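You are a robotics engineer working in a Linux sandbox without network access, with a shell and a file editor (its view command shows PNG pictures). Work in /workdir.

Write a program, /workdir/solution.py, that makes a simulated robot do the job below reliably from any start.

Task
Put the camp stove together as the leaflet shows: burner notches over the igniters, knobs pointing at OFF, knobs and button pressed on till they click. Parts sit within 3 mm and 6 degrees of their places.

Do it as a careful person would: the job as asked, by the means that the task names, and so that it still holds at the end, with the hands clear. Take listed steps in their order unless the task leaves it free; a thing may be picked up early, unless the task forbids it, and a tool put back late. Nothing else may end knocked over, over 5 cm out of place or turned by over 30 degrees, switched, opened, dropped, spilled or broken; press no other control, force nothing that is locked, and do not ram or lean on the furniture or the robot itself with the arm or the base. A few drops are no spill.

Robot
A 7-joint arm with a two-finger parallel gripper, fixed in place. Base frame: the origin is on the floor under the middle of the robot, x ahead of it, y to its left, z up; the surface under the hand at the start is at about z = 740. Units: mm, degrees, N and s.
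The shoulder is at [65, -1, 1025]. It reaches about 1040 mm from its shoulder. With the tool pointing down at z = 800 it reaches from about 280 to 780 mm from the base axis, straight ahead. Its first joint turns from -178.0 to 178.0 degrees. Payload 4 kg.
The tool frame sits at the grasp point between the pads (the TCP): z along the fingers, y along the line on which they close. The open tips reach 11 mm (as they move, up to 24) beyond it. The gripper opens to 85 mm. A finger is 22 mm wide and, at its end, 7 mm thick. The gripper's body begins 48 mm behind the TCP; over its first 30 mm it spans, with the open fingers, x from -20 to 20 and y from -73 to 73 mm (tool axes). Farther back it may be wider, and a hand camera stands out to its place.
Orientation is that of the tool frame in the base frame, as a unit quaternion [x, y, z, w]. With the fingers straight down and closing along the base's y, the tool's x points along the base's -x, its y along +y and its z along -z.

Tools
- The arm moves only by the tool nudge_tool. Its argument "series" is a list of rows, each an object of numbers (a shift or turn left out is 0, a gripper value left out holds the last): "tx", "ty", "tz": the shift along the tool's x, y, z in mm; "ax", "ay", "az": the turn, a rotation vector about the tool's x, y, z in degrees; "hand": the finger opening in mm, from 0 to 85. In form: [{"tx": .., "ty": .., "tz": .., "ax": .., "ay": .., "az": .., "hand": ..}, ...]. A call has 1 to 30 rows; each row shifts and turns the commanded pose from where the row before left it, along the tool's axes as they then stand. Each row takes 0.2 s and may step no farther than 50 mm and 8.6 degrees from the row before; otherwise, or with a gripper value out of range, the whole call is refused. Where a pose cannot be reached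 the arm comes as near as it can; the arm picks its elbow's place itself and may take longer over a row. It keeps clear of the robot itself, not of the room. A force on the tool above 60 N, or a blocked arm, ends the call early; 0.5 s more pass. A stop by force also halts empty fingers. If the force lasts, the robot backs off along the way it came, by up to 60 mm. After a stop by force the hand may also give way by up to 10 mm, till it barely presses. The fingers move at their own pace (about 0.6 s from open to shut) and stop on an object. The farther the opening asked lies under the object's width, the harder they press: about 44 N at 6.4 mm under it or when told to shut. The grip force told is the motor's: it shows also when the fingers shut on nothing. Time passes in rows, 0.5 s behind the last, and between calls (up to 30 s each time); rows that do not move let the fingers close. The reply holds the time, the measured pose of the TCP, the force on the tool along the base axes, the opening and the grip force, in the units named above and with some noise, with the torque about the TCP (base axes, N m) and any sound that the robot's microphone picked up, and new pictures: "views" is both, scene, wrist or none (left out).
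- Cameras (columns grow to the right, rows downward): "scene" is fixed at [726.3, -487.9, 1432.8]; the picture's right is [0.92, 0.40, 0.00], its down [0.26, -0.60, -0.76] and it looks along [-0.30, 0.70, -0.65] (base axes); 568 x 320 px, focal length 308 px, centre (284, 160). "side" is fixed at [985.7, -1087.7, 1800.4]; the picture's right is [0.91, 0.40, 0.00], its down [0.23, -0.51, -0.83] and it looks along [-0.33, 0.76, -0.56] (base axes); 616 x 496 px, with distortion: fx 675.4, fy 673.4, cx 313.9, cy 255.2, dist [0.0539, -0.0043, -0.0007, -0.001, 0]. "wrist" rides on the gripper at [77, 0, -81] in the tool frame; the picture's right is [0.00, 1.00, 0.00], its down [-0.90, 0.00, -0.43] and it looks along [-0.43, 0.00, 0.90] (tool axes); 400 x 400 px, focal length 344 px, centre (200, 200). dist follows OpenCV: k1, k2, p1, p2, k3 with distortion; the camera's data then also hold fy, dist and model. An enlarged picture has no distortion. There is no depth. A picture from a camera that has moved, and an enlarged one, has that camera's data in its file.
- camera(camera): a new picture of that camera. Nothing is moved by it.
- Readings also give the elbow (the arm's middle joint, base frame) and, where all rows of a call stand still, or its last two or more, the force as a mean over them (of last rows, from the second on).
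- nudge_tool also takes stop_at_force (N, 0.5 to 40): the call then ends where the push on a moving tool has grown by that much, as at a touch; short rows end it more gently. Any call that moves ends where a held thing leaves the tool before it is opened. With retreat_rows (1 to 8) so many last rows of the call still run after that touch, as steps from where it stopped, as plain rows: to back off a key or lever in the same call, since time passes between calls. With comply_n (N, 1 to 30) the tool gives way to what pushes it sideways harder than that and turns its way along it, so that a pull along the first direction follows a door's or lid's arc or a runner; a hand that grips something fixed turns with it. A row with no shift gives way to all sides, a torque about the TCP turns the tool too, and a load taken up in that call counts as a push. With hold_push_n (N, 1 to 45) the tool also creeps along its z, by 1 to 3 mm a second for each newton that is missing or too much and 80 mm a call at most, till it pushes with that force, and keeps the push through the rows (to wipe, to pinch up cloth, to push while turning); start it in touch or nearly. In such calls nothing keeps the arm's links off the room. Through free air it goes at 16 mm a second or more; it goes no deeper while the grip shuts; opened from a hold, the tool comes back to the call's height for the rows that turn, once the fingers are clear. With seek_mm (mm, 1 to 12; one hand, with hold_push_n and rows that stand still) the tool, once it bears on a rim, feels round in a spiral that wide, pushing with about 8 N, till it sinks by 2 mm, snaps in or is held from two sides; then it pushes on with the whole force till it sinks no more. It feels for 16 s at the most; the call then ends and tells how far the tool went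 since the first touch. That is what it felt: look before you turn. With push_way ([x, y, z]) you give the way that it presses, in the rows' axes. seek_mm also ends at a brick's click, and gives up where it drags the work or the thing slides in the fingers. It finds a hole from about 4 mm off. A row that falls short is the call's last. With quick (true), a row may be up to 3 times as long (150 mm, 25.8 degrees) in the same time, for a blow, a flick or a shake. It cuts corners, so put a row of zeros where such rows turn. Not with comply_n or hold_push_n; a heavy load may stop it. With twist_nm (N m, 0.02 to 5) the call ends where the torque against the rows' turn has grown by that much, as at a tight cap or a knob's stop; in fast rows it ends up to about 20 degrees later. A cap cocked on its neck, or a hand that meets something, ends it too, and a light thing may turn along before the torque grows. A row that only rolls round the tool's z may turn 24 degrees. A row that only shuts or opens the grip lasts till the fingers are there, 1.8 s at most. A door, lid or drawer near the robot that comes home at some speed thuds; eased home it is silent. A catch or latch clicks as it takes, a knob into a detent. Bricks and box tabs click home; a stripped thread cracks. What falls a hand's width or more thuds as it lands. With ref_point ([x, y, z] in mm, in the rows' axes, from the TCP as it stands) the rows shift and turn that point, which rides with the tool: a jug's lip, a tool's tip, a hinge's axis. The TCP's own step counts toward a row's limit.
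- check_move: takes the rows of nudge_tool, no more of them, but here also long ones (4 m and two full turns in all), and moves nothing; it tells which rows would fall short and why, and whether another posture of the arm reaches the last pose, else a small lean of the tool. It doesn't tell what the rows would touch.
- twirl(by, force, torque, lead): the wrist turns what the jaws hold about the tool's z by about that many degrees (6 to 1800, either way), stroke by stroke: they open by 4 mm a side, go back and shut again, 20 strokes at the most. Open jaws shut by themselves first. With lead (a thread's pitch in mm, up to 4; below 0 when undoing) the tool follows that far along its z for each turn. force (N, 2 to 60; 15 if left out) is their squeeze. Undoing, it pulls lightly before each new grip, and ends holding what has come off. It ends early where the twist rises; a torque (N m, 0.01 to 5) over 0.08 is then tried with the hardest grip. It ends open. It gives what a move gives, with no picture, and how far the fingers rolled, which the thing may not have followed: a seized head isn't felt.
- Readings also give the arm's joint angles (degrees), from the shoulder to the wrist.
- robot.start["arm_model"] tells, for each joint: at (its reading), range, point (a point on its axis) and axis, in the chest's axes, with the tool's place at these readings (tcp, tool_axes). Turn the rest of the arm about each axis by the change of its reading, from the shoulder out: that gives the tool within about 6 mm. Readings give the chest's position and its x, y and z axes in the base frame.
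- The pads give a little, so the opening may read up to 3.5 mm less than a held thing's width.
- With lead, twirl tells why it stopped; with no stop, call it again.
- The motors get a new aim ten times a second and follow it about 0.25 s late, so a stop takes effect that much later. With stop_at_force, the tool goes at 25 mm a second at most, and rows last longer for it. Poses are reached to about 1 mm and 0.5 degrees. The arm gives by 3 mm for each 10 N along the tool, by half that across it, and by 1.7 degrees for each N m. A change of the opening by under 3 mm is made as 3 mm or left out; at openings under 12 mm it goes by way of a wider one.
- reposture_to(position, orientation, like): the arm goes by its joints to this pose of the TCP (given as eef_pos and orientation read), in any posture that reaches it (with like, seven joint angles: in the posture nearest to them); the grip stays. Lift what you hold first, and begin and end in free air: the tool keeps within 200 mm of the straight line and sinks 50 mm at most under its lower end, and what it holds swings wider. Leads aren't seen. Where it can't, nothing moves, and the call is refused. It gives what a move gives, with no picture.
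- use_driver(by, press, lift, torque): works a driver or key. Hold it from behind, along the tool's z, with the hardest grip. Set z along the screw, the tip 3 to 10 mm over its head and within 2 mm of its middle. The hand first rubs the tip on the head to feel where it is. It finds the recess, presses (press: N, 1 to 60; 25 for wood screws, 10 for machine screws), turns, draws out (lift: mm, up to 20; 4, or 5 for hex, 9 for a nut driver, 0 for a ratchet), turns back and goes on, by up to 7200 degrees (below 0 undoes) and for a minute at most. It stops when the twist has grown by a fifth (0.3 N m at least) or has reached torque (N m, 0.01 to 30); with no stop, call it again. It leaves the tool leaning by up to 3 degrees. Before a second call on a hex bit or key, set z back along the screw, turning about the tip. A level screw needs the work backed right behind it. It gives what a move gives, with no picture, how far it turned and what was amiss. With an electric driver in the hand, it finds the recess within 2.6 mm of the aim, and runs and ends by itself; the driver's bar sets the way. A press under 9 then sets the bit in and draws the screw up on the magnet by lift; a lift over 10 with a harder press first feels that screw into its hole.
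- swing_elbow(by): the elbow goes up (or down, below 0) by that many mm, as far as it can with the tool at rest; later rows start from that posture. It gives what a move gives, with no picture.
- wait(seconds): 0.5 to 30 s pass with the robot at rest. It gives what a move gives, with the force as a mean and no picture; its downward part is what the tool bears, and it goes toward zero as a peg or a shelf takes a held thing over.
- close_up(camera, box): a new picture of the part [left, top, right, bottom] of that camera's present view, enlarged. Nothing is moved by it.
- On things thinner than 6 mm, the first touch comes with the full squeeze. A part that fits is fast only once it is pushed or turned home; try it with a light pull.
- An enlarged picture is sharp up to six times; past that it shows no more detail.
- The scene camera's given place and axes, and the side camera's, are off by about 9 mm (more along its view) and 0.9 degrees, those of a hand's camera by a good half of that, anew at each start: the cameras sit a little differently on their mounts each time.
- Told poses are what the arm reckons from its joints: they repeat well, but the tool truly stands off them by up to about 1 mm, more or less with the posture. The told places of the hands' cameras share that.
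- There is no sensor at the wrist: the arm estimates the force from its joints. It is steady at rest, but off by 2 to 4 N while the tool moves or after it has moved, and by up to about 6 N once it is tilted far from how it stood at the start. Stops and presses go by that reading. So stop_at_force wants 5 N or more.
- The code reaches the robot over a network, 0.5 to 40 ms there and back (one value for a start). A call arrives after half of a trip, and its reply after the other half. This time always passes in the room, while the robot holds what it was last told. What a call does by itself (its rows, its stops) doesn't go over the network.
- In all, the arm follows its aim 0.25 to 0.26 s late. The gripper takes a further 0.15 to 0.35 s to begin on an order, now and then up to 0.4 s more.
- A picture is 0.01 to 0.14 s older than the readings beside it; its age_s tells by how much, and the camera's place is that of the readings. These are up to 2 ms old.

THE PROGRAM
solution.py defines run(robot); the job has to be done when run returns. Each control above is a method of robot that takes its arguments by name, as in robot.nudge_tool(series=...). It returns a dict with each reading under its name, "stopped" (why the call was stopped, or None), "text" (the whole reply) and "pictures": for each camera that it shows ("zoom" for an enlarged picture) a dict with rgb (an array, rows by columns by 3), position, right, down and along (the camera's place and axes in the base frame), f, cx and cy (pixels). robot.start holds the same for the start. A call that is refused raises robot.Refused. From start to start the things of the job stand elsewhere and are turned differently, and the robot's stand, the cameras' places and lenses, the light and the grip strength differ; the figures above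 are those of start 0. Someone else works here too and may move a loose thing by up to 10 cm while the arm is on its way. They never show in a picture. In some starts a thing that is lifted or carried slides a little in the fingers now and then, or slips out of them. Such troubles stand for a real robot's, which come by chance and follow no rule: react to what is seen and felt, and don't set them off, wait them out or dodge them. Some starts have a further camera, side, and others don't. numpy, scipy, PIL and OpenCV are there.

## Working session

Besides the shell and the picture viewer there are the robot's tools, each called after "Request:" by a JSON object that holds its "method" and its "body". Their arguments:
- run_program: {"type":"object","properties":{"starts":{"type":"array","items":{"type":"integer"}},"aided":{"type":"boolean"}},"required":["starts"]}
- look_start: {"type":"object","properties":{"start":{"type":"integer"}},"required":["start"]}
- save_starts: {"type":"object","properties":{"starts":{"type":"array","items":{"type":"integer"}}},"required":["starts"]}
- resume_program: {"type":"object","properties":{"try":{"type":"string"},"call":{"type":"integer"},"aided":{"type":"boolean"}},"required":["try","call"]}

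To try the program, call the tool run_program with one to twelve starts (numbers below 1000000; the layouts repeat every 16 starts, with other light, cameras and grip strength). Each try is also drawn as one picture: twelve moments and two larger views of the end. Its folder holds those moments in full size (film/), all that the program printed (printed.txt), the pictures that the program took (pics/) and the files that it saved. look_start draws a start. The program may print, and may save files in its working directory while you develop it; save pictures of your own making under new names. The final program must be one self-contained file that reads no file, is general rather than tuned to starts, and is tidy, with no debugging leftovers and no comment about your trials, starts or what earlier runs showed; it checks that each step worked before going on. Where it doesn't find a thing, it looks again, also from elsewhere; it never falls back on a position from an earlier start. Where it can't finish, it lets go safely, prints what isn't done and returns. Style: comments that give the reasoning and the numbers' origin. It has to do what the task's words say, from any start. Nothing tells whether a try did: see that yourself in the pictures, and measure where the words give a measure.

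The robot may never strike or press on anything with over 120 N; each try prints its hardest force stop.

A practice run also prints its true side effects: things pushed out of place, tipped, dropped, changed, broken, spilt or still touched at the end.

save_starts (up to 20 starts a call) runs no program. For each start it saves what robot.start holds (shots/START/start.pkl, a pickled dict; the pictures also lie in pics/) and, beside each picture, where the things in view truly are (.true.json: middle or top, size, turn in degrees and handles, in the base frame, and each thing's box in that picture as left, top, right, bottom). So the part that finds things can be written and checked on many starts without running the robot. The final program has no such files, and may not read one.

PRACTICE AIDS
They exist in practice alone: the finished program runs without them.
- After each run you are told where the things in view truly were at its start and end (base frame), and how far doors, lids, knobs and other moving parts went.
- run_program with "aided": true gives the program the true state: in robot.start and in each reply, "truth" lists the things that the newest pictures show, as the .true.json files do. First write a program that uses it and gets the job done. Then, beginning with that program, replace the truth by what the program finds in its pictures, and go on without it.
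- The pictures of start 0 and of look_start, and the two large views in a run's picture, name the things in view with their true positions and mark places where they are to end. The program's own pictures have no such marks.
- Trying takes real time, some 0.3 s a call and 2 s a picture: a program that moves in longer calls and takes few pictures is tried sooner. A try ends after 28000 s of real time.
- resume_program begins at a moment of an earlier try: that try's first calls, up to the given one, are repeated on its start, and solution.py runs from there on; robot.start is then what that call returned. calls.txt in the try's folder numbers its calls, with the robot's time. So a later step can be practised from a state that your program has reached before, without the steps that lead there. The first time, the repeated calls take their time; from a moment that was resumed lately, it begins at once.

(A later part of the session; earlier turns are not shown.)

```bash
cd /workdir && cat src/2_vision.py src/3_arm.py
```

```text
# ------------------------------------------------------------------------------ vision

def sample(image, pixels):
    """The image's values at an array of (column, row) pairs with two leading axes."""
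    pixels = np.clip(pixels, -1e4, 1e4).astype(np.float32)
    return cv2.remap(image, pixels[..., 0], pixels[..., 1], cv2.INTER_LINEAR)


def edge_field(image, valid=None):
    """Thinned edges as (cos, sin) of twice their normal's angle, and the grain's slope.

    Doubling the angle makes the sense of the contrast irrelevant, and an edge counts
    about one as soon as it stands out of the grain, so that light hardly matters.
    """
    dx, dy = cv2.Sobel(image, -1, 1, 0) / 8, cv2.Sobel(image, -1, 0, 1) / 8
    xx, yy, xy = (dx * dx).sum(2), (dy * dy).sum(2), (dx * dy).sum(2)
    slope = np.sqrt(xx + yy)
    valid = np.ones(slope.shape, bool) if valid is None else valid
    grain = max(0.0015, float(np.median(slope[valid]))) if valid.any() else 1.0
    angle = 0.5 * np.arctan2(2 * xy, xx - yy)
    across = np.dstack([np.cos(angle), np.sin(angle)])
    pixels = np.dstack(np.meshgrid(np.arange(slope.shape[1]), np.arange(slope.shape[0])))
    ridge = valid & (slope >= sample(slope, pixels + across))
    ridge &= slope > sample(slope, pixels - across)
    weight = ridge / (xx + yy + (3 * grain) ** 2)
    return (np.dstack([xx - yy, 2 * xy]) * weight[..., None]).astype(np.float32), grain


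def spread(field, sigma):
    """An edge field widened to sigma pixels, with a lone edge still counting one."""
    wide = cv2.GaussianBlur(field, (0, 0), sigma) * np.float32(np.sqrt(2 * np.pi) * sigma)
    return wide / np.maximum(1, norm(wide, axis=2, keepdims=True))


class Picture:
    """One picture with its camera. mount corrects the told camera; opening is the hand's."""

    def __init__(self, data, mount=np.eye(4), opening=None):
        self.rgb = np.ascontiguousarray(data['rgb'])
        axes = np.column_stack([data['right'], data['down'], data['along']])
        self.told = frame(data['position'], np.degrees(Rotation.from_matrix(axes).as_rotvec()))
        self.mount = mount
        self.focal = data['f']
        self.middle = np.array([data['cx'], data['cy']]) - 0.5
        self.size = np.array(self.rgb.shape[1::-1])
        # The square root evens out the contrast of edges in the light and in the shade.
        self.image = cv2.GaussianBlur(np.sqrt(self.rgb.astype(np.float32) / 255), (0, 0), 0.8)
        self.field, self.grain = edge_field(self.image)
        self.tool = self.told @ inv(CAMERA)
        self.hand = [] if opening is None else [(hand_shape(round(opening)), self.tool)]

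    @property
    def camera(self):
        return self.told @ self.mount

    def project(self, points, camera=None):
        """Pixels of points. The side camera's slight distortion is left out."""
        seen = carry(inv(self.camera if camera is None else camera), points)
        return seen[..., :2] / np.maximum(seen[..., 2:], 1.0) * self.focal + self.middle

    def inside(self, pixels):
        return ((pixels > 3) & (pixels < self.size - 4)).all(-1)

    def scale(self, points):
        """Pixels per mm at the points."""
        return self.focal / np.median(carry(inv(self.camera), points)[..., 2])

    def ground(self, z):
        """Where the picture's middle lies on the level z."""
        eye, along = self.camera[:3, 3], self.camera[:3, 2]
        return eye + along * (z - eye[2]) / along[2]

    def unhidden(self, points, bodies):
        eye, clear = self.camera[:3, 3], self.inside(self.project(points))
        for shape, pose in list(bodies) + self.hand:
            into = inv(pose)
            clear[clear] = ~shape.hides(carry(into, eye), carry(into, points[clear]))
        return clear

    def edges(self, shape, pose, bodies):
        """The shape's edge points that show here: which they are, and their normals."""
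        points, tangents = carry(pose, shape.points), shape.tangents @ pose[:3, :3].T
        outward = np.cross(tangents, pose[:3, 2])
        facing = (outward * (self.camera[:3, 3] - points)).sum(1)
        which = np.flatnonzero(shape.sides * facing >= 0)
        which = which[self.unhidden(points[which], [(shape, pose)] + list(bodies))]
        way = self.project(points[which] + 0.1 * tangents[which]) - self.project(points[which])
        return which, way[:, ::-1] * [1, -1] / (norm(way, axis=1, keepdims=True) + 1e-12)

    def nearest_edges(self, pixels, normals, window):
        """How far along each normal, within window pixels, an edge lies; nan if none."""
        offsets = steps(window + 1.5, 0.5)
        lines = pixels[:, None] + offsets[:, None] * normals[:, None]
        beside = 1.2 * normals[:, None, ::-1] * [1, -1]
        left, middle, right = (sample(self.image, lines + k * beside) for k in (-1, 0, 1))
        profile = (left + middle + right) / 3
        slope = norm(profile[:, 2:] - profile[:, :-2], axis=2)
        before, here, after = slope[:, :-2], slope[:, 1:-1], slope[:, 2:]
        askew = norm(right - left, axis=2)[:, 2:-2] / 2.4
        offsets = offsets[2:-2]
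        peak = (here >= before) & (here > after) & (here > 2 * self.grain) & (askew < 0.6 * here)
        merit = peak * np.minimum(here, 12 * self.grain) * np.exp(-(offsets / window) ** 2)
        best = np.arange(len(pixels)), merit.argmax(1)
        bend = np.minimum(before[best] - 2 * here[best] + after[best], -1e-9)
        found = offsets[best[1]] + 0.25 * (before[best] - after[best]) / bend
        return np.where(merit[best] > 0, found, np.nan)

    def from_above(self, image, centre, half, z, cell):
        """An image laid on the level z round centre: the map, its points, where it holds."""
        xs, ys = np.meshgrid(centre[0] + steps(half, cell), centre[1] + steps(half, cell))
        points = np.dstack([xs, ys, 0 * xs + z])
        pixels = self.project(points)
        return sample(image, pixels), points, self.inside(pixels)


def rank_poses(shape, guesses, shifts, picture, bodies, tolerance):
    """(score, pose) with the best of the shifts for each guess, best first.

    The score is the share of the shown edges that have a like edge within tolerance mm.
    """
    field = spread(picture.field, max(0.8, tolerance * picture.scale(guesses[0][None, :3, 3])))
    ranked = []
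    for guess in guesses:
        which, normals = picture.edges(shape, guess, bodies)
        if len(which) < 12:
            continue
        some = slice(None, None, 1 + len(which) // 500)
        points, (nx, ny) = carry(guess, shape.points[which[some]]), normals[some].T
        found = sample(field, picture.project(points + shifts[:, None]))
        scores = (found[..., 0] * (nx * nx - ny * ny) + found[..., 1] * 2 * nx * ny).mean(1)
        ranked.append((scores.max(), shifted(guess, shifts[scores.argmax()])))
    return sorted(ranked, key=lambda entry: -entry[0])


class Fit:
    """A fitted pose, the share of the edges that were found, and the pose's spread."""

    def __init__(self, pose, quality=0.0, spread=np.full(6, np.inf)):
        self.pose, self.quality, self.spread = pose, quality, spread


# What the task tells of the hand camera's mount: off by about 5 mm and 0.5 degrees.
MOUNT_DOUBT = (5, 5, 5, 0.5, 0.5, 0.5)


def refine(shape, pose, pictures, bodies, doubt, windows=(1.0, 0.6, 0.35, 0.35), expected=None,
           axes=np.eye(4), mount_too=False):
    """Pull a shape's edges on to those of the pictures, by robust least squares.

    The pose stays near expected (else near itself) as far as doubt says: three shifts and
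    three turns, about axes that are given in the shape's frame. windows are the search
    widths in mm, round by round. With mount_too the pictures' mount is fitted as well.
    """
    expected = pose if expected is None else expected
    doubt = np.concatenate([doubt, MOUNT_DOUBT if mount_too else []])
    mount = pictures[0].mount
    away = inv(expected @ axes) @ pose @ axes
    state = np.concatenate([away[:3, 3], turn_of(away), mount[:3, 3], turn_of(mount)])
    state = state[:len(doubt)]

    def placed(values):
        thing = expected @ axes @ frame(values[:3], values[3:6]) @ inv(axes)
        return thing, frame(values[6:9], values[9:]) if mount_too else mount

    for window in windows:
        pose, mount = placed(state)
        probes = [placed(state + 1e-3 * unit) for unit in np.eye(len(state))]
        rows, shown, matched = [], 0, 0
        for picture in pictures:
            picture.mount = mount
            which, normals = picture.edges(shape, pose, bodies)
            if len(which) < 12:
                continue
            points = shape.points[which]
            pixels, scale = picture.project(carry(pose, points)), picture.scale(carry(pose, points))
            reach = max(1.5, window * scale)
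            gaps = picture.nearest_edges(pixels, normals, reach)
            slopes = [((picture.project(carry(thing, points), picture.told @ other) - pixels)
                       * normals).sum(1) / 1e-3 for thing, other in probes]
            # Errors along an edge go together, so a picture counts as 60 points at most.
            noise = max(0.35, 0.06 * scale)
            trust = np.full(len(gaps), min(1.0, 60 / len(gaps)) / noise ** 2)
            softness = np.full(len(gaps), max(noise, 0.3 * reach))
            rows.append(np.column_stack([gaps, trust, softness] + slopes)[~np.isnan(gaps)])
            shown += len(gaps)
            matched += (np.abs(gaps) < max(0.9, 0.25 * scale)).sum()
        if shown < 12:
            return Fit(pose)
        rows, change = np.vstack(rows), np.zeros(len(state))
        (gaps, trust, softness), slopes = rows[:, :3].T, rows[:, 3:]
        for _ in range(6):
            weighted = slopes.T * trust / (1 + ((gaps - slopes @ change) / softness) ** 2)
            normal = weighted @ slopes + np.diag(doubt ** -2.0)
            change = np.linalg.solve(normal, weighted @ gaps - state / doubt ** 2)
        state = state + change
    pose, mount = placed(state)
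    for picture in pictures:
        picture.mount = mount
    return Fit(pose, matched / shown, np.sqrt(np.diag(inv(normal)))[:6])


def peaks(scores, count, apart):
    """The indices of a map's highest values, at least apart cells from each other."""
    scores = scores.astype(np.float32)
    for _ in range(count):
        row, column = np.unravel_index(scores.argmax(), scores.shape)
        yield row, column
        cv2.circle(scores, (int(column), int(row)), int(apart), -1e9, -1)


def green_plates(picture, centre, half, z, cell):
    """(score, pose) of the places where a green plate of the stove's size shows."""
    red, green, blue = cv2.GaussianBlur(picture.rgb.astype(np.float32) + 4, (0, 0), 1).T
    # The enamel has half as much green again as red; table and wall have less than red.
    greenness = np.clip((np.log(green / np.maximum(red, 0.9 * blue)).T - 0.03) / 0.15, 0, 1)
    plan, points, _ = picture.from_above(greenness, centre, half, z + STOVE_TOP, cell)
    patch = np.dstack(np.meshgrid(steps(290, cell), steps(290, cell)))
    yaws, maps = np.arange(0, 180, 3), []
    for yaw in yaws:
        beyond = (np.abs(patch @ level(yaw=yaw)[:2, :2]) - STOVE_HALF).max(2)
        plate, border = beyond < 0, (beyond >= 0) & (beyond < 40)
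        kernel = plate / plate.sum() - border / border.sum()
        maps.append(cv2.filter2D(plan, -1, kernel, borderType=cv2.BORDER_CONSTANT))
    best, which = np.max(maps, 0), np.argmax(maps, 0)
    return [(best[at], level((*points[at][:2], z), yaws[which[at]]))
            for at in peaks(best, 2, 300 / cell) if best[at] > 0.2]


def spot_rings(picture, kinds, z, bodies):
    """(score, kind, place) wherever the circles of a kind of part show on the level z."""
    cell = 1.0
    centre = picture.ground(z)
    half = min(300.0, 0.62 * picture.size[0] / picture.scale(centre[None]))

    @functools.lru_cache(None)
    def field_at(height):
        plan, points, valid = picture.from_above(picture.image, centre, half, z + height, cell)
        coarse = points[::5, ::5]
        clear = picture.unhidden(coarse.reshape(-1, 3), bodies).reshape(coarse.shape[:2])
        clear = cv2.resize(clear.astype(np.uint8), valid.shape, interpolation=cv2.INTER_NEAREST)
        return spread(edge_field(plan, valid & (clear > 0))[0], 1.2), points

    spots = []
    for kind in kinds:
        scores = 0
        for radius, height in kind.rings:
            field, points = field_at(height)
            x, y = np.meshgrid(steps(radius + 2, cell), steps(radius + 2, cell))
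            ring = np.maximum(0, 1 - np.abs(np.hypot(x, y) - radius) / cell)
            angle = 2 * np.arctan2(y, x)
            for channel, wave in enumerate((np.cos(angle), np.sin(angle))):
                scores += cv2.filter2D(field[..., channel], -1, ring * wave / ring.sum(),
                                       borderType=cv2.BORDER_CONSTANT) / len(kind.rings)
        spots += [(float(scores[at]), kind, np.array([*points[at][:2], z]))
                  for at in peaks(scores, 3, kind.radius / cell) if scores[at] > 0.4]
    return spots


def has_look(picture, kind, place):
    """Whether the colour at a place is a kind's, measured against what lies round it."""
    angles = np.radians(np.arange(0, 360, 10))
    circle = np.column_stack([np.cos(angles), np.sin(angles), 0 * angles])

    def colour(radii, z):
        pixels = picture.project(np.vstack([place + r * circle + z * UP for r in radii]))
        pixels = pixels[picture.inside(pixels)]
        return np.median(sample(picture.image, pixels[None])[0], 0) ** 2 if len(pixels) else 1

    hollow = kind.width < kind.radius / 4
    radii = [kind.radius - 4] if hollow else [0.5 * kind.radius, 0.75 * kind.radius]
    tone = colour(radii, kind.rings[0][1]) / colour([kind.radius + 12, kind.radius + 18], 0)
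    tone = tone * np.ones(3)
    # Black parts have 0.2 to 0.6 of the table's brightness and bare metal 0.8 or more.
    if kind.look == 'red':
        return tone[0] > 1.25 * tone[1]
    return tone.mean() < 0.7 if kind.look == 'dark' else tone.mean() > 0.55


def search(shape, guesses, picture, bodies, span, turn):
    """The best (score, pose) within span mm and turn degrees of the guesses, coarse to fine."""
    reach = norm(shape.points[:, :2], axis=1).max()
    while True:
        step = max(0.6, span / 8)
        turn_step = np.degrees(1.3 * step / reach)
        poses = [guess @ level(yaw=yaw) for guess in guesses for yaw in steps(turn, turn_step)]
        shifts = grid(steps(span, step), steps(span, step), [0])
        ranked = rank_poses(shape, poses, shifts, picture, bodies, 0.7 * step)
        if not ranked:
            return 0.0, guesses[0]
        if step < 1.3:
            return ranked[0]
        guesses, span, turn = [ranked[0][1]], 2 * step, min(turn, 1.5 * turn_step)


# --------------------------------------------------------------------------------- arm

def signed_angle(start, end, axis):
    return np.degrees(np.arctan2(np.cross(start, end) @ axis, start @ end))


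class Arm:
    """Moves to poses, takes pictures and keeps the last readings."""

    def __init__(self, robot):
        self.robot, self.reading = robot, robot.start
        self.mount = np.eye(4)
        self.clicked = False
        model = robot.start['arm_model']
        joints = np.array(model['point']) + robot.start['chest position']
        self.shoulder = np.array([*joints[0, :2], joints[1, 2]])
        self.upper, self.fore = norm(joints[3] - joints[1]), norm(joints[5] - joints[3])
        self.hand = norm(np.subtract(model['tcp'], model['point'][5]))

    @property
    def pose(self):
        turn = Rotation.from_quat(self.reading['orientation']).as_rotvec()
        return frame(self.reading['eef_pos'], np.degrees(turn))

    @property
    def opening(self):
        return self.reading['gripper_width']

    def posture(self, pose):
        """The seven joint angles that reach a pose with the elbow straight up, or None."""
        wrist = pose[:3, 3] - self.hand * pose[:3, 2] - self.shoulder
        span, out = norm(wrist), np.hypot(*wrist[:2])
        bend = (span ** 2 - self.upper ** 2 - self.fore ** 2) / (2 * self.upper * self.fore)
        if abs(bend) > 1 or out < 200:
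            return None
        elbow = np.arccos(bend)
        pitch = np.arctan2(out, wrist[2]) - np.arcsin(self.fore * np.sin(elbow) / span)
        radial = np.array([*wrist[:2] / out, 0])
        forearm = np.sin(pitch + elbow) * radial + np.cos(pitch + elbow) * UP
        hinge = np.cross(forearm, pose[:3, 2])
        return np.array([azimuth(wrist), np.degrees(pitch), 0, np.degrees(elbow),
                         signed_angle(np.cross(UP, radial), hinge, -forearm),
                         np.degrees(np.arctan2(norm(hinge), forearm @ pose[:3, 2])),
                         signed_angle(hinge, -pose[:3, 1], -pose[:3, 2])])

    def strain(self, pose):
        """A cost that grows towards the joints' ends, a straight elbow or a straight wrist."""
        joints = self.posture(pose)
        if joints is None:
            return np.inf
        base, _, _, elbow, roll, wrist, spin = np.abs(joints)
        if not (20 < elbow < 142 and 16 < wrist < 112 and spin < 166 and base < 165 and roll < 80):
            return np.inf
        return sum(max(0.0, excess) ** 2 for excess in (
            (48 - elbow) / 16, (elbow - 130) / 10, (35 - wrist) / 15, (spin - 135) / 25))

    def within_reach(self, pose):
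        """A pose, moved in or out on its level until the elbow is bent by 18 to 144 degrees."""
        wrist = pose[:3, 3] - self.hand * pose[:3, 2] - self.shoulder
        spans = (self.upper ** 2 + self.fore ** 2
                 + 2 * self.upper * self.fore * np.cos(np.radians([144, 18])))
        out = np.hypot(*wrist[:2])
        allowed = np.clip(out, *np.sqrt(np.maximum(spans - wrist[2] ** 2, 200 ** 2)))
        return shifted(pose, wrist * [1, 1, 0] * (allowed / out - 1))

    def path(self, start, end, step, spin=None):
        """Poses from start to end, a row apart, that never wind the wrist past its stop.

        The tool's yaw is counted from the direction in which the arm points, on the
        branch that the last joint is on (spin is its reading at the start).
        """
        ends = []
        for pose, last in ((start, spin), (end, None)):
            if last is None:
                joints = self.posture(pose)
                last = 0.0 if joints is None else joints[6]
            outward = azimuth(pose[:3, 3] - self.shoulder)
            yaw = outward + last + wrap(yaw_of(pose) - outward - last)
            lean = turn_of(inv(pointing_down((0, 0, 0), yaw)) @ pose)
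            ends.append(np.concatenate([pose[:3, 3], [yaw], lean]))
        way = ends[1] - ends[0]
        least = int(max(norm(way[:3]) / step, (abs(way[3]) + norm(way[4:])) / 8)) + 1
        for count in range(least, 4 * least + 4):
            between = (ends[0] + way * k / count for k in range(1, count))
            poses = [self.within_reach(pointing_down(at[:3], at[3]) @ frame(turn=at[4:]))
                     for at in between] + [end]
            if norm(np.diff([pose[:3, 3] for pose in [start] + poses], axis=0), axis=1).max() < 49:
                return poses
        raise Trouble('there was no way to a pose')

    def nudge(self, rows, **options):
        """Run rows and tell why they were stopped. A catch snaps as it takes and pops open."""
        self.reading = self.robot.nudge_tool(series=rows, **options)
        for sound in re.findall('click|snap|pop', str(self.reading.get('heard'))):
            self.clicked = sound != 'pop'
        return self.reading['stopped']

    def rows(self, poses):
        rows = []
        for before, after in zip([self.pose] + poses, poses):
            step = inv(before) @ after
            values = np.concatenate([step[:3, 3], turn_of(step)])
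            rows.append(dict(zip(('tx', 'ty', 'tz', 'ax', 'ay', 'az'), values.tolist())))
        return rows

    def route(self, pose, step):
        return self.rows(self.path(self.pose, pose, step, self.reading['joint angles'][6]))

    def move(self, pose, step=45.0, opening=None):
        """Go to a pose through free air; a last still row lets the arm come to rest.

        Rows follow the tool's axes, which are up to half a degree off what was commanded,
        so a long way can end some mm off and is then finished in a second go.
        """
        for _ in range(2):
            rows = self.route(pose, step) + [{}]
            if opening is not None:
                rows[0]['hand'] = float(opening)
            for first in range(0, len(rows), 30):
                if self.nudge(rows[first:first + 30]):
                    raise Trouble('a move was stopped: ' + self.reading['stopped'])
            if norm(self.pose[:3, 3] - pose[:3, 3]) < 4:
                return
        raise Trouble('the arm fell short of a pose')

    def feel(self, pose, step, force=8.0):
        """Go to a pose and stop at a touch. The force reads up to 4 N off in motion."""
        stopped = self.nudge(self.route(pose, step)[:30], stop_at_force=force)
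        return bool(stopped)

    def push(self, force, **options):
        """Bear straight down with a force."""
        self.nudge([{}] * 6, hold_push_n=force, push_way=(-self.pose[2, :3]).tolist(), **options)

    def grip(self, opening):
        self.nudge([{'hand': float(opening)}, {}, {}])

    def raise_elbow(self, pose):
        """Go to a pose by the joints, which undoes the elbow's sideways drift."""
        quaternion = Rotation.from_matrix(pose[:3, :3]).as_quat()
        try:
            self.reading = self.robot.reposture_to(
                position=pose[:3, 3].tolist(), orientation=quaternion.tolist(),
                like=self.posture(pose).tolist())
        except self.robot.Refused:
            self.move(pose)

    def picture(self, camera='wrist'):
        data = self.robot.camera(camera=camera)['pictures'][camera]
        return Picture(data, self.mount, self.opening) if camera == 'wrist' else Picture(data)

    def close_up(self, points, margin):
        """An enlarged picture of the hand camera round some points, margin mm wider."""
        view = self.robot.start['pictures']['wrist']
        size = view['rgb'].shape[0]
        seen = carry(inv(self.pose @ CAMERA @ self.mount), points)
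        pixels = np.clip(seen[:, :2] / seen[:, 2:] * view['f'] + [view['cx'], view['cy']], 0, size)
        half = np.ptp(pixels, axis=0).max() / 2 + margin * view['f'] / seen[:, 2].mean()
        half = np.clip(half, size / 12, size / 2)  # six times is the sharpest it gets
        middle = np.clip((pixels.min(0) + pixels.max(0)) / 2, half, size - half)
        box = np.concatenate([middle - half, middle + half]).clip(0, size).tolist()
        reply = self.robot.close_up(camera='wrist', box=box)
        return Picture(reply['pictures']['zoom'], self.mount, self.opening)
```

```bash
cd /workdir && cat src/4_scene.py src/5_plan.py
```

```text
# ------------------------------------------------------------------ what lies where

TABLE_Z = 740.0  # as the task tells it
SAFE_HEIGHT = 150.0  # of the fingertips over the table: 40 mm above seated pan supports
STANDING = (5, 5, 0.01, 0.01, 0.01, 5)  # the doubt of a thing that stands on a known level
FREE = (5, 5, 3, 4, 4, 5)  # and of one that may be raised or tilted


class Part:
    """A part: where it was last seen, or its pose in the hand, or its pose on the stove."""

    def __init__(self, bench, kind, pose, merit):
        self.bench, self.kind, self.seen, self.merit = bench, kind, pose, merit
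        self.in_hand = self.on_stove = None

    @property
    def pose(self):
        if self.in_hand is not None:
            return self.bench.arm.pose @ self.in_hand
        return self.seen if self.on_stove is None else self.bench.stove @ self.on_stove

    @pose.setter
    def pose(self, pose):
        self.seen = pose

    @property
    def standing(self):
        """Whether it stands upright on the table."""
        return abs(self.pose[2, 3] - TABLE_Z) < 0.5 and tilt_of(self.pose) < 0.5

    def overlaps(self, other):
        apart = norm(self.pose[:2, 3] - other.pose[:2, 3])
        return apart < 0.8 * (self.kind.radius + other.kind.radius)


class Bench:
    """The stove, the parts round it, and the ways of looking at them."""

    def __init__(self, arm):
        self.arm = arm
        self.stove = None
        self.front = None
        self.parts = []
        self.spots = []  # (place, radius) of the bits of table on which parts have stood

    def bodies(self, *without):
        """The (shape, pose) of the stove and all parts but the given ones."""
        return [(STOVE, self.stove)] + [(part.kind.shape, part.pose) for part in self.parts
                                        if part not in without]

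    def trespass(self, pose):
        """How far the hand and wrist stick out of the space that the job takes up.

        Leaflets stand 55 mm or more behind the stove, and a wall may run beside the table,
        so only the space over the stove and the parts is known to be free.
        """
        if self.front is None:
            return 0.0
        into = inv(self.front)
        low, high = np.array([-520.0, -np.inf]), np.array([520.0, STOVE_HALF[1] + 35])
        for part in self.parts:
            middle = carry(into, part.pose[:3, 3])[:2]
            low = np.minimum(low, middle - max(part.kind.radius, 50))
            high = np.maximum(high, middle + max(part.kind.radius, 50))
        points = carry(into @ pose, hand_shape(40).points)[:, :2]
        return max(0.0, (low - points).max(), (points - high).max())

    def cost(self, pose):
        """How awkward a tool pose is for the arm and for the room."""
        strain = self.arm.strain(pose)
        return strain + (self.trespass(pose) / 15) ** 2 if np.isfinite(strain) else strain

    def crowding(self, pose, opening, part, least=1.5):
        """A cost for the hand's nearness to things other than the part that it takes."""
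        points = carry(pose, hand_shape(round(opening)).points)
        room = min(shape.distance(carry(inv(at), points)) for shape, at in self.bodies(part))
        return np.inf if room < least else (max(0.0, 12 - room) / 5) ** 2

    def free_spots(self, part):
        """Places where a part at least as large has stood and nothing else is near now."""
        bodies = self.bodies(part)
        return [place for place, radius in self.spots if radius >= part.kind.radius
                and all(shape.distance(carry(inv(at), [place + 5 * UP])) > part.kind.radius + 8
                        for shape, at in bodies)]

    def carrying_height(self, part):
        """The level on which a part's underside clears everything else by 20 mm."""
        tops = [other.pose[2, 3] + other.kind.height for other in self.parts if other is not part]
        return max(tops + [TABLE_Z + STEM_TOP]) + 20

    def held(self):
        return next((part for part in self.parts if part.in_hand is not None), None)

    def travel(self, pose, opening=None):
        """Go to a pose by a way on which the hand and its load clear everything."""
        arm, held = self.arm, self.held()
        floor = TABLE_Z + SAFE_HEIGHT + tip_depth(0) + (held.kind.radius if held else 0)

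        def lifted(low):
            return arm.within_reach(shifted(low, UP * max(0.0, floor - low[2, 3])))

        if arm.pose[2, 3] < floor - 5:
            arm.move(lifted(arm.pose))
        arm.move(lifted(pose), opening=None if held else opening)
        if abs(arm.reading['joint angles'][2]) > 40 and not held:
            arm.raise_elbow(lifted(pose))
        if pose[2, 3] < floor:
            arm.move(pose, 30)

    def viewpoint(self, target, distance, spin=None, slant=0.0):
        """A tool pose whose camera has target in its middle, about slant off the vertical.

        spin is the wished yaw of the tool from the arm's direction; else the present one.
        """
        outward = azimuth(target - self.arm.shoulder)
        pull = 1 / 60 if spin is None else 1 / 20
        spin = self.arm.reading['joint angles'][6] if spin is None else spin
        options = []
        for turn, tilt, share in grid(range(-160, 161, 20), (-10, 0, 12, 25, 35, 45), (1, 0.85)):
            pose = pointing_down((0, 0, 0), outward + turn, tilt)
            camera = pose @ CAMERA
            pose[:3, 3] = target - share * distance * camera[:3, 2] - camera[:3, 3]
            askew = (CAMERA_TILT - tilt - slant) / 12
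            cost = self.cost(pose) + askew ** 2 + abs(turn - spin) * pull + 10 * (1 - share)
            options.append((cost, pose))
        cost, pose = min(options, key=lambda option: option[0])
        if not np.isfinite(cost):
            raise Trouble('a place is too far away to be looked at')
        return pose

    def look(self, target, distance, spin=None, slant=0.0):
        """Go to a viewpoint, with the fingers wide open and so out of the picture's middle."""
        self.travel(self.viewpoint(np.array(target, float), distance, spin, slant), 85)

    # ---- the stove

    def fit_stove(self, guesses, picture, span, turn):
        """The stove's pose in a picture, up to span mm and turn degrees from a guess."""
        bodies = self.bodies()[1:]
        _, pose = search(STOVE, guesses, picture, bodies, span, turn)
        return refine(STOVE, pose, [picture], bodies, (9, 9, 1.5, 0.1, 0.1, 3),
                      (2.0, 1.2, 0.6, 0.4, 0.4))

    def stove_below(self, place):
        """Look down on a place; the stove's pose and the picture if it stands there."""
        self.look((*place[:2], TABLE_Z + STOVE_TOP), 430, spin=0)
        picture = self.arm.picture()
        for _, pose in green_plates(picture, picture.ground(TABLE_Z), 420, TABLE_Z, 5):
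            fit = self.fit_stove([pose, pose @ level(yaw=180)], picture, 24, 4)
            if fit.quality > 0.4:
                return fit.pose, picture
        return None

    def find_stove(self, pictures):
        """Check the green plates that the fixed cameras show; else sweep the hand round."""
        plates = [plate for picture in pictures
                  for plate in green_plates(picture, (0, 0), 1000, TABLE_Z, 10)]
        places = [pose[:3, 3] for _, pose in sorted(plates, key=lambda plate: -plate[0])]
        outward = azimuth(self.arm.pose[:3, 3])
        places += [level(yaw=outward + turn)[:3, 0] * 620 for turn in (0, -35, 35, -70, 70)]
        for place in places:
            if 350 < norm(place[:2]) < 900:
                found = self.stove_below(place)
                if found:
                    self.stove = found[0]
                    return found[1]
        raise Trouble('the stove was not found')

    def track_stove(self):
        """Measure the stove from where the hand is; if it has moved, find it from above."""
        fit = self.fit_stove([self.stove], self.arm.picture(), 4, 0)
        if fit.quality > 0.45:
            self.stove = fit.pose
            return
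        found = self.stove_below(self.stove[:3, 3])
        if found:
            self.front = found[0] @ inv(self.stove) @ self.front
            self.stove = found[0]
        raise Trouble('the stove was not where it had been seen')

    def calibrate(self, first):
        """Fit the hand camera's mount to views of the stove from all round."""
        away = self.stove[:3, 1] @ (self.stove[:3, 3] - self.arm.shoulder) > 0
        self.front = self.stove @ level(yaw=0 if away else 180)
        pictures, poses = [first], [self.stove]
        for x, spin, slant in ((60, -120, 25), (0, 0, 25), (-60, 120, 25)):
            self.look(carry(self.front, (x, -30, STOVE_TOP)), 290, spin, slant)
            pictures.append(self.arm.picture())
            poses.append(self.fit_stove([self.stove], pictures[-1], 24, 2).pose)
        # Each view alone puts the stove a few mm elsewhere; wide windows bring them together.
        pose = level((*np.median([pose[:2, 3] for pose in poses], 0), TABLE_Z), yaw_of(self.stove))
        fit = refine(STOVE, pose, pictures, [], (20, 20, 0.05, 0.03, 0.03, 3),
                     (8, 6, 4, 3, 2, 1, 0.6, 0.6), mount_too=True)
        if fit.quality < 0.45:
            raise Trouble('the views of the stove do not agree')
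        self.arm.mount = first.mount
        self.stove = fit.pose
        self.front = fit.pose @ level(yaw=0 if away else 180)

    # ---- the loose parts

    def loose(self, kind=None):
        return [part for part in self.parts
                if part.on_stove is None and part.in_hand is None and kind in (None, part.kind)]

    def sightings(self, picture):
        """The parts that stand on the table in a picture, the clearest first."""
        bodies, seen = self.bodies(*self.loose()), []
        for score, kind, place in spot_rings(picture, KINDS, TABLE_Z, bodies):
            if not has_look(picture, kind, place) or STOVE.distance(
                    carry(inv(self.stove), place[None] + UP)) < 0.8 * kind.radius:
                continue
            guesses = [level(place, yaw) for yaw in range(0, kind.period or 1, kind.period // 36 or 1)]
            agreement, pose = rank_poses(kind.shape, guesses, grid(steps(2, 1), steps(2, 1), [0]),
                                         picture, bodies, 1.0)[0]
            fit = refine(kind.shape, pose, [picture], bodies, STANDING, (1.5, 1.0, 0.6))
            seen.append(Part(self, kind, fit.pose, (score + agreement + fit.quality) / 3))
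        clearest = []
        for part in sorted(seen, key=lambda part: -part.merit):
            if part.merit > 0.5 and not any(part.overlaps(other) for other in clearest):
                clearest.append(part)
        return clearest

    def note(self, picture):
        """Bring the loose parts up to date with a picture."""
        for part in self.loose():
            shape, bodies = part.kind.shape, self.bodies(part)
            if (picture.unhidden(carry(part.pose, shape.points), bodies).mean() > 0.9 and
                    refine(shape, part.pose, [picture], bodies, STANDING, (2, 1, 0.6)).quality < 0.4):
                self.parts.remove(part)
        for seen in self.sightings(picture):
            rivals = [part for part in self.loose() if part.overlaps(seen)]
            if all(seen.merit > part.merit or (seen.merit > 0.6 and part.kind is seen.kind)
                   for part in rivals):
                self.parts = [part for part in self.parts if part not in rivals] + [seen]

    def survey(self, enough, shift=0.0):
        """Look round the stove's sides and front, from 400 mm up, until enough() holds."""
        for x, y in ((-370, 40), (-400, -180), (-130, -200), (130, -200), (410, -180), (390, 40)):
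            if enough():
                return
            self.look(carry(self.front, (x + np.sign(x) * shift, y - shift / 2, 0)), 400, spin=0)
            self.note(self.arm.picture())


# ------------------------------------------------------------------ choosing a grasp

TILTS = (0, 8, 16, 23, 30, 36, -8, -16, -23, -30)
APPROACH = 40.0  # how high over its final pose the hand stops for a last look


def grip_pose(kind, x, y, yaw, tilt):
    """The tool's pose in a part's frame, with the pads' lowest corner on the band's floor.

    The tool tilts about the line on which it closes, so the pads stay upright. The more
    it tilts, the nearer that corner comes to the grip, where the pads would else be short.
    """
    pose, side = pointing_down((0, 0, 0), yaw, tilt), -PAD_HALF if tilt > 0 else PAD_HALF
    corner = carry(pose, (side, 0, tip_depth(kind.width)))
    beside = side * (1 - abs(tilt) / 60) * level(yaw=yaw)[:3, 0]
    return shifted(pose, (x, y, kind.band[0]) + beside - corner)


def wide_opening(kind):
    """7 mm to spare on either side; the inner finger then still clears a bowl's cone."""
    return kind.width + 14


def choose_grasp(bench, part, goals):
    """(cost, grip, goal): the easiest way to take a part and set it down at one of the goals.

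    Parts at the table's far end are only reached with a tilted hand, and the last joint
    cannot turn all round, so taking and setting down have to be planned together.
    """
    kind, arm, known = part.kind, bench.arm, {}
    lift = UP * (bench.carrying_height(part) - part.pose[2, 3])

    def cost(pose, rise):
        key = (np.round(pose, 2) + 0.0).tobytes()
        if key not in known:
            known[key] = bench.cost(pose)
            if np.isfinite(known[key]):
                known[key] = (known[key] + arm.strain(shifted(pose, rise))) / 2
        return known[key]

    options = []
    for (x, y, yaw, extra), tilt in itertools.product(kind.grips, TILTS):
        grip = grip_pose(kind, x, y, yaw, tilt)
        take = part.pose @ grip
        if np.isfinite(cost(take, lift)):
            options += [(cost(take, lift) + cost(goal @ grip, UP * APPROACH) + (tilt / 16) ** 2
                         + abs(wrap(yaw_of(goal) - yaw_of(part.pose))) / 300 + extra, grip, goal)
                        for goal in goals]
    best = (np.inf, None, None)
    for total, grip, goal in sorted(options, key=lambda option: option[0])[:400]:
        if total >= best[0]:
            break
        take, put = part.pose @ grip, goal @ grip
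        total += bench.crowding(take, wide_opening(kind), part)
        total += bench.crowding(put, kind.width + 8, part)
        if total < best[0]:
            way = arm.path(shifted(take, lift), shifted(put, UP * APPROACH), 45)
            total += min(8.0, max(bench.cost(pose) for pose in way[::2])) / 4
            best = min(best, (total, grip, goal), key=lambda option: option[0])
    return best


def choose_goal(bench, part, goals):
    """The goal that the hand reaches most easily with a part as it now holds it, or None."""
    options = []
    for goal in goals:
        put = goal @ inv(part.in_hand)
        turn = norm(turn_of(inv(bench.arm.pose) @ put))
        options.append((bench.cost(put) + bench.arm.strain(shifted(put, UP * APPROACH))
                        + turn / 100 + norm(goal[:2, 3] - part.pose[:2, 3]) / 300, put, goal))
    best = (np.inf, None)
    for total, put, goal in sorted(options, key=lambda option: option[0]):
        if total >= best[0]:
            break
        # The fingertips may touch down a little before the part; the hand stops at a touch.
        total += bench.crowding(put, part.kind.width + 8, part, least=-2)
        best = min(best, (total, goal), key=lambda option: option[0])
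    return best[1]
```

```bash
cd /workdir && cat src/6_job.py; cat dev/dbg.py dev/mk.sh dev/lib.py
```

```text
# ----------------------------------------------------------------------------- the job

TRIES = 8


def misfit(kind, off):
    """What is wrong with a part that stands at off from its place, or None.

    The task allows 3 mm and 6 degrees. A part that hangs on something is 6 mm or more too
    high at one side, while a single picture tells heights to about 2 mm.
    """
    aside, turned = norm(off[:2, 3]), abs(wrap(yaw_of(off), kind.period)) if kind.period else 0
    high = off[2, 3] + kind.radius * np.sin(np.radians(tilt_of(off)))
    if aside > 2.6 or turned > 4.5 or high > 4.5:
        return 'it sat %.1f mm aside, %.1f mm high and %.1f degrees turned' % (aside, high, turned)
    return None


class Job:
    """Fetches the parts one by one and puts them on the stove."""

    def __init__(self, robot):
        self.arm = Arm(robot)
        self.bench = Bench(self.arm)

    def prepare(self):
        arm, bench = self.arm, self.bench
        outward = azimuth(arm.pose[:3, 3] - arm.shoulder)
        arm.raise_elbow(pointing_down(arm.pose[:3, 3], outward + 90))
        pictures = [Picture(data) for data in arm.robot.start['pictures'].values()]
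        bench.calibrate(bench.find_stove(pictures))
        bench.survey(lambda: False)

    # ---- finding a part

    def locate(self, kind, seat):
        """The loose part of a kind that lies nearest to its seat, freshly seen from above."""
        arm, bench = self.arm, self.bench
        for attempt in range(6):
            if not bench.loose(kind):
                bench.survey(lambda: bench.loose(kind), shift=70.0 * (attempt % 3))
                continue
            home = carry(bench.stove, (*seat, 0))
            part = min(bench.loose(kind), key=lambda part: norm(part.pose[:3, 3] - home))
            place = part.pose[:3, 3]
            if not part.standing:
                if self.triangulate(part):
                    return part
                bench.parts.remove(part)
            bench.look(place, 330)
            bench.note(arm.picture())
            near = [part for part in bench.loose(kind) if norm(part.pose[:3, 3] - place) < 15]
            if near and self.inspect(near[0], kind.period / 2):
                return near[0]
            bench.parts = [part for part in bench.parts if part not in near]
        raise Trouble('it was not found')

    def inspect(self, part, turn):
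        """Measure a loose part in an enlarged picture; False if it is not there.

        Its height and tilt are known better than one picture tells them and are kept. They
        are set free only to judge the match, which a slight error of scale would spoil.
        """
        shape, bodies = part.kind.shape, self.bench.bodies(part)
        picture = self.arm.close_up(carry(part.pose, shape.points), 9)
        best = Fit(part.pose)
        for span in (4, 16):
            _, pose = search(shape, [part.pose], picture, bodies, span, turn)
            fit = refine(shape, pose, [picture], bodies, STANDING)
            fit.quality = refine(shape, fit.pose, [picture], bodies, FREE, (0.6, 0.35)).quality
            best = max(best, fit, key=lambda fit: fit.quality)
            if best.quality > 0.7:
                break
        if best.quality > 0.5:
            part.pose = best.pose
        return best.quality > 0.5

    def triangulate(self, part):
        """Measure a part that may be raised or tilted from two sides; False if it is not there."""
        arm, bench, kind = self.arm, self.bench, part.kind
        bodies, pictures = bench.bodies(part), []
        for spin in (-70, 70):
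            bench.look(part.pose[:3, 3], 220 + kind.radius, spin, slant=20)
            pictures.append(arm.close_up(carry(part.pose, kind.shape.points), 14))
        fits = [refine(kind.shape, pose, pictures, bodies, FREE, (4, 2, 1.2, 0.8, 0.5, 0.5))
                for pose in [part.pose] + [search(kind.shape, [part.pose], picture, bodies, 10,
                                                  min(15, kind.period))[1] for picture in pictures]]
        fit = max(fits, key=lambda fit: fit.quality)
        if fit.quality > 0.4:
            part.pose = fit.pose
        return fit.quality > 0.4

    # ---- taking it

    def take(self, part, goals):
        """Grip a part so that it can be set down at one of the goals."""
        arm, bench, kind = self.arm, self.bench, part.kind
        _, grip, _ = choose_grasp(bench, part, goals)
        if grip is None:
            raise Trouble('the hand could not get at it')
        planned = part.pose @ grip
        bench.travel(shifted(planned, UP * APPROACH), wide_opening(kind))
        # Someone may have moved it while the hand was on its way.
        there = self.inspect(part, min(6.0, kind.period))
        target = part.pose @ grip
        if not there or norm(target[:3, 3] - planned[:3, 3]) > 6:
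            raise Trouble('it was no longer where it had been seen')
        if part.standing:
            bench.spots.append((part.pose[:3, 3], kind.radius))
        arm.move(shifted(target, UP * (kind.height - kind.band[0] + 8)), 15)
        if arm.feel(target, 4):
            raise Trouble('the fingers met something on their way down')
        arm.grip(0)
        part.in_hand = inv(arm.pose) @ part.pose
        self.check_hold(part)

    def holds(self, part):
        """The pads give, so the opening may read up to 3.5 mm under the width."""
        width, squeeze = part.kind.width, self.arm.reading['gripper_force']
        return max(0.8, width - 4) < self.arm.opening < width + 4 and squeeze > 10

    def check_hold(self, part):
        if not self.holds(part):
            raise Trouble('the fingers stood at %.1f mm, not at its width' % self.arm.opening)

    # ---- carrying it

    @staticmethod
    def pads(part):
        """The pose of the spot that the pads pinch, in a held part's frame."""
        return inv(part.in_hand) @ frame((0, 0, tip_depth(part.kind.width) - 5))

    def measure_held(self, part):
        """Find out how a part sits between the pads, where it can slide, swing and sag."""
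        arm, kind, shape, pads = self.arm, part.kind, part.kind.shape, self.pads(part)
        self.check_hold(part)
        picture = arm.close_up(carry(part.pose, shape.points), 10)
        expected = picture.tool @ part.in_hand
        best = Fit(expected)
        # Only a part that is held by a thin wall sags sideways, by up to 15 degrees.
        sags = 18 if kind.width < 4 else 0
        for slide, sag, swing in ((2, 0, 4), (3, sags, 6), (10, 0, 30), (8, sags, 14)):
            guesses = [expected @ pads @ frame(turn=turn) @ inv(pads)
                       for turn in grid(steps(sag, 2), steps(swing, 2), [0])]
            step = max(0.6, slide / 12)
            shifts = grid(steps(slide, step), [0], steps(slide, step)) @ picture.tool[:3, :3].T
            ranked = rank_poses(shape, guesses, shifts, picture, [], step)
            fits = [refine(shape, pose, [picture], [], (3, 0.8, 1.5, 2, 3, 3), windows, axes=pads)
                    for pose in [expected] + [pose for _, pose in ranked[:3]]
                    for windows in ((2, 1.2, 0.6, 0.35, 0.35), (0.8, 0.5, 0.35, 0.35))]
            best = max([best] + fits, key=lambda fit: round(fit.quality, 2))
            if best.quality > 0.68:
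                break
        if best.quality < 0.45:
            raise Trouble('it could not be made out in the fingers')
        part.in_hand = inv(picture.tool) @ best.pose

    def aim(self, part, goal, rise=0.0):
        """The tool pose that holds a part rise mm over a goal."""
        return shifted(goal @ inv(part.in_hand), UP * rise)

    def carry_over(self, part, goals, aside=(0,)):
        """Lift a part and carry it over everything to the easiest goal, which is returned."""
        arm, bench = self.arm, self.bench
        height = bench.carrying_height(part)
        if part.pose[2, 3] < height - 1:
            arm.move(arm.within_reach(shifted(arm.pose, UP * (height - part.pose[2, 3]))), 20)
        self.check_hold(part)
        goal = choose_goal(bench, part, goals)
        if goal is None:
            raise Trouble('the hand could not set it down as it held it')
        over = self.aim(part, goal, height - goal[2, 3])
        back = -level(yaw=yaw_of(over))[:3, 0]
        arm.move(min((shifted(over, back * far) for far in aside),
                     key=lambda pose: min(bench.cost(pose), 99) // 3), 35)
        return goal

    def release(self, part):
        arm = self.arm
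        part.pose, part.in_hand = part.pose, None
        arm.grip(part.kind.width + 8)
        arm.move(arm.within_reach(shifted(arm.pose, UP * APPROACH)), 12)

    def empty_hand(self):
        """Stand what the hand holds on the table, or note where it was lost."""
        arm, bench, part = self.arm, self.bench, self.bench.held()
        if part is None:
            return
        arm.nudge([{}, {}])
        if self.holds(part):
            goal = self.carry_over(part, [level(place, yaw) for place in bench.free_spots(part)
                                          for yaw in ALL_ROUND])
            arm.move(self.aim(part, goal, 25), 15)
            arm.feel(self.aim(part, goal, -12), 3)
        self.release(part)
        part.pose = level((*part.pose[:2, 3], TABLE_Z), yaw_of(part.pose))

    # ---- putting it on

    def seats(self, kind, seat):
        """All poses in which a kind of part sits rightly on its seat."""
        return [self.bench.stove @ level((*seat, kind.seat_z), yaw)
                for yaw in range(0, 360, kind.period or 15)]

    def put_on(self, part, seat):
        """Bring a held part to its seat, feel it home and let go of it."""
        arm, bench, kind = self.arm, self.bench, part.kind
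        # It stops short of the seat at first, so that the camera sees the seat past it.
        self.carry_over(part, self.seats(kind, seat), aside=(40, 20, 0))
        self.measure_held(part)
        bench.track_stove()
        goal = self.carry_over(part, self.seats(kind, seat))
        arm.move(self.aim(part, goal, kind.lead + 8), 12)
        self.measure_held(part)
        arm.clicked = False
        arm.feel(self.aim(part, goal, kind.lead + 3), 4)
        arm.feel(self.aim(part, goal, -3), 2)
        if not self.is_down(part, goal):
            arm.push(10, seek_mm=4)
            if not self.is_down(part, goal):
                raise Trouble('it did not go down on to its seat')
        # A catch takes at 10 to 22 N; the push grows in steps so that it is no harder.
        for force in (12, 17, 22, 27, 32) if kind.clicks else ():
            if not arm.clicked:
                arm.push(force)
        if kind.clicks and not arm.clicked:
            raise Trouble('it did not click')
        part.on_stove = inv(bench.stove) @ goal
        self.release(part)

    def is_down(self, part, goal):
        """Whether a held part has come down, judged at the pads since it may hinge there."""
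        self.measure_held(part)
        off, pads = inv(goal) @ part.pose, self.pads(part)[:3, 3]
        return norm(off[:2, 3]) < 3.5 and (carry(off, pads) - pads)[2] < 4.5

    def verify(self, part):
        """Look at a part that has been let go; if it is not in its place it counts as loose."""
        arm, bench, kind, goal = self.arm, self.bench, part.kind, part.on_stove
        bench.look(part.pose[:3, 3], 240 + kind.radius)
        bench.track_stove()
        home, bodies = part.pose, bench.bodies(part)
        picture = arm.close_up(carry(home, kind.shape.points), 10)
        _, pose = search(kind.shape, [home], picture, bodies, 5, min(10, kind.period))
        fit = refine(kind.shape, pose, [picture], bodies, (5, 5, 2, 1.5, 1.5, 5))
        if fit.quality > 0.5 and not misfit(kind, inv(home) @ fit.pose):
            return
        # Before it is taken off again, two more views have to bear that out.
        part.pose, part.on_stove = fit.pose if fit.quality > 0.5 else home, None
        if not self.triangulate(part):
            raise Trouble('it was not seen in its place')
        if misfit(kind, inv(home) @ part.pose):
            raise Trouble(misfit(kind, inv(home) @ part.pose))
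        part.on_stove = goal

    def install(self, kind, seat):
        """Get one part on to its seat; whatever fails, the hand is emptied and starts anew."""
        part = None
        for tried in range(1, TRIES + 1):
            try:
                self.empty_hand()
                if part is None or part.on_stove is None:
                    part = self.locate(kind, seat)
                    self.take(part, self.seats(kind, seat))
                    self.put_on(part, seat)
                return self.verify(part)
            except Trouble as trouble:
                print('%s, try %d: %s' % (kind.name, tried, trouble))
        raise Trouble('the %s could not be put on' % kind.name)


def run(robot):
    job = Job(robot)
    try:
        job.prepare()
        for kind, seat in STEPS:
            job.install(kind, seat)
    except Trouble as trouble:
        print('NOT DONE', trouble)


# ======================= development only =======================
import time as _time
np.set_printoptions(precision=2, suppress=True, linewidth=200)
_log = open('log.txt', 'w')
_state = dict(n=0, calls=0, job=None, where='')
def _p(*a):
    print(*a, file=_log, flush=True)
def _d(pose):
    return f'{pose[:3,3]} {turn_of(pose)}'
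_refine = refine
_pinit = Picture.__init__
def _pinit2(self, data, mount=np.eye(4), opening=None):
    _pinit(self, data, mount, opening); self.opening_ = opening
Picture.__init__ = _pinit2
_pending = []
def _flush():
    if not _pending: return
    fit, shape, pic, bodies, caller = max(_pending, key=lambda e: round(e[0].quality, 2))
    qs = ' '.join('%.2f' % e[0].quality for e in _pending)
    _pending.clear(); _state['last'] = fit
    _state['n'] += 1
    im = cv2.resize(pic.rgb, None, fx=1.5, fy=1.5, interpolation=cv2.INTER_CUBIC)
    which, n = pic.edges(shape, fit.pose, bodies)
    for u in (pic.project(carry(fit.pose, shape.points[which])) + 0.5) * 1.5 - 0.5:
        cv2.circle(im, (int(round(u[0] * 16)), int(round(u[1] * 16))), 14, (255, 0, 0), -1, cv2.LINE_AA, 4)
    cv2.imwrite(f"fit_{_state['n']:03d}_{caller}.jpg", im[..., ::-1])
    import pickle
    names = {id(k.shape): k.name for k in KINDS}; names[id(STOVE)] = 'stove'
    pickle.dump(dict(png=cv2.imencode('.png', pic.rgb)[1], told=pic.told, mount=pic.mount, focal=pic.focal, middle=pic.middle, opening=pic.opening_, shape=names[id(shape)], pose=fit.pose, quality=fit.quality, bodies=[(names[id(b)], q) for b, q in bodies], caller=caller), open(f"fit_{_state['n']:03d}.pkl", 'wb'))
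    _p(f"      fit {_state['n']} {caller} q={fit.quality:.2f} n={len(which)} ({qs}) spread={fit.spread}")
def refine(shape, pose, pictures, bodies, *a, **k):
    fit = _refine(shape, pose, pictures, bodies, *a, **k)
    import sys
    caller = sys._getframe(1).f_code.co_name
    if caller not in ('sightings', 'note', 'calibrate'):
        if _pending and (_pending[0][2] is not pictures[0] or _pending[0][1] is not shape): _flush()
        _pending.append((fit, shape, pictures[0], bodies, caller))
    return fit
_nudge = Arm.nudge
def _nudge2(self, rows, **o):
    _flush()
    r = _nudge(self, rows, **o)
    t = self.reading
    extra = [k for k in t if k not in ('stopped', 'text', 'clock', 'eef_pos', 'orientation', 'ft_force', 'moment', 'gripper_width', 'gripper_force', 'joint angles', 'elbow', 'chest position', 'chest axes', 'pictures', 'truth') and not k.startswith('joints allow') and k != 'mean force']
    if r or o or extra or 'reach' in t['text'] or any('hand' in x for x in rows[:1]) and len(rows) <= 3:
        _p(f"      nudge t={t['clock']} {o} pos={t['eef_pos']} F={t['ft_force']} w={t['gripper_width']} gf={t['gripper_force']} stopped={r and r[:110]} {[(k, t[k]) for k in extra]}", t['text'][:300] if 'reach' in t['text'] else '')
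    return r
Arm.nudge = _nudge2
_move = Arm.move
def _move2(self, pose, *a, **k):
    import sys
    far = norm(pose[:3,3]-self.pose[:3,3])
    try:
        _move(self, pose, *a, **k)
    finally:
        m = inv(pose) @ self.pose
        if _state.get('moves') or norm(m[:3,3]) > 4: _p(f'        move {sys._getframe(1).f_code.co_name} {far:.0f} miss {_d(m)}')
Arm.move = _move2
_state['moves'] = False
def _wrap(cls, name, after=None):
    f = getattr(cls, name)
    def g(self, *a, **k):
        job = self
        part = a[0] if a and isinstance(a[0], Part) else None
        before = None if part is None or part.in_hand is None else part.in_hand.copy(), job.bench.stove
        _state['fits'] = []
        try:
            r = f(self, *a, **k)
        except Trouble as e:
            _flush()
            _p(f"  !! {name} t={job.arm.reading['clock']}: {e}")
            raise
        _flush()
        _p(f"  {name} t={job.arm.reading['clock']}", after(job, a, r, before) if after else '')
        return r
    setattr(cls, name, g)
def _heldchange(job, a, r, before):
    h = a[0].in_hand
    return f"change {h[:3,3]-before[0][:3,3]} {turn_of(h @ inv(before[0]))} F={job.arm.reading['ft_force']} w={job.arm.opening}"
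_wrap(Job, 'prepare', lambda j, a, r, b: f'stove {_d(j.bench.stove)} mount {_d(j.arm.mount)} parts {len(j.bench.parts)}')
_wrap(Job, 'locate', lambda j, a, r, b: f'===== {r.kind.name} {_d(r.pose)}')
_wrap(Job, 'inspect', lambda j, a, r, b: f'{r} {_d(a[0].pose)}')
_wrap(Job, 'triangulate', lambda j, a, r, b: f'{r} {_d(a[0].pose)}')
_wrap(Job, 'take', lambda j, a, r, b: f"tilt {np.degrees(np.arcsin(j.arm.pose[2,0])):.0f} q={j.arm.reading['joint angles']}")
_wrap(Job, 'measure_held', _heldchange)
_wrap(Job, 'carry_over', lambda j, a, r, b: f"q={j.arm.reading['joint angles']}")
_wrap(Job, 'is_down', lambda j, a, r, b: f'{r} part in goal ' + _d(inv(a[1]) @ a[0].pose))
_wrap(Job, 'put_on', lambda j, a, r, b: f"stove change {_d(inv(b[1]) @ j.bench.stove)}")
_wrap(Job, 'release')
_wrap(Job, 'verify', lambda j, a, r, b: f'{_d(inv(a[0].pose) @ _state["last"].pose)} stove change {_d(inv(b[1]) @ j.bench.stove)}')
_run = run
def run(robot):
    try:
        _run(robot)
    finally:
        _p('cpu', _time.process_time())
#!/bin/sh
cd /workdir; cat src/[1-9]*.py dev/dbg.py $1 > solution.py
import glob, json, sys, os, time
import numpy as np
from PIL import Image
src=''.join(open(f).read() for f in sorted(glob.glob('/workdir/src/[1-9]*.py')))
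exec(compile(src,'src','exec'))
def load(f):
    d=json.load(open(f[:-4]+'.json')); d['rgb']=np.array(Image.open(f).convert('RGB'))
    return d
def truth(s):
    t={}
    for f in glob.glob(f'/workdir/shots/{s%16}/pics/*.true.json'):
        for x in json.load(open(f))['things']: t[(x['name'],tuple(x['centre']))]=x
    return list(t.values())
def survey_dir(s):
    return '/workdir/runs/006_start0' if s==0 else glob.glob(f'/workdir/runs/00[78]_start{s}')[0]
def survey(s):
    d=survey_dir(s); cal=np.load(d+'/cal.npz')
    return cal,[Picture(load(f),cal['mount'],85) for f in sorted(glob.glob(d+'/pics/*wrist.png'))[-6:]]
def draw(pic,items,bodies=(),scale=2):
    im=cv2.resize(pic.rgb,None,fx=scale,fy=scale,interpolation=cv2.INTER_CUBIC)
    for shape,pose in items:
        which,n=pic.edges(shape,pose,[b for b in bodies if b[0] is not shape])
        for u in (pic.project(carry(pose,shape.points[which]))+0.5)*scale-0.5:
            cv2.circle(im,(int(round(u[0]*16)),int(round(u[1]*16))),12,(255,0,0),-1,cv2.LINE_AA,4)
    return im
import pickle
SHAPES={k.name:k.shape for k in KINDS}; SHAPES['stove']=STOVE
KIND={k.name:k for k in KINDS}
def loadfit(f):
    d=pickle.load(open(f,'rb')); t=d['told']
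    pic=Picture(dict(rgb=cv2.imdecode(d['png'],1),right=t[:3,0],down=t[:3,1],along=t[:3,2],position=t[:3,3],f=d['focal'],cx=d['middle'][0]+.5,cy=d['middle'][1]+.5),d['mount'],d['opening'])
    return d,pic,[(SHAPES[n],q) for n,q in d['bodies']]
```

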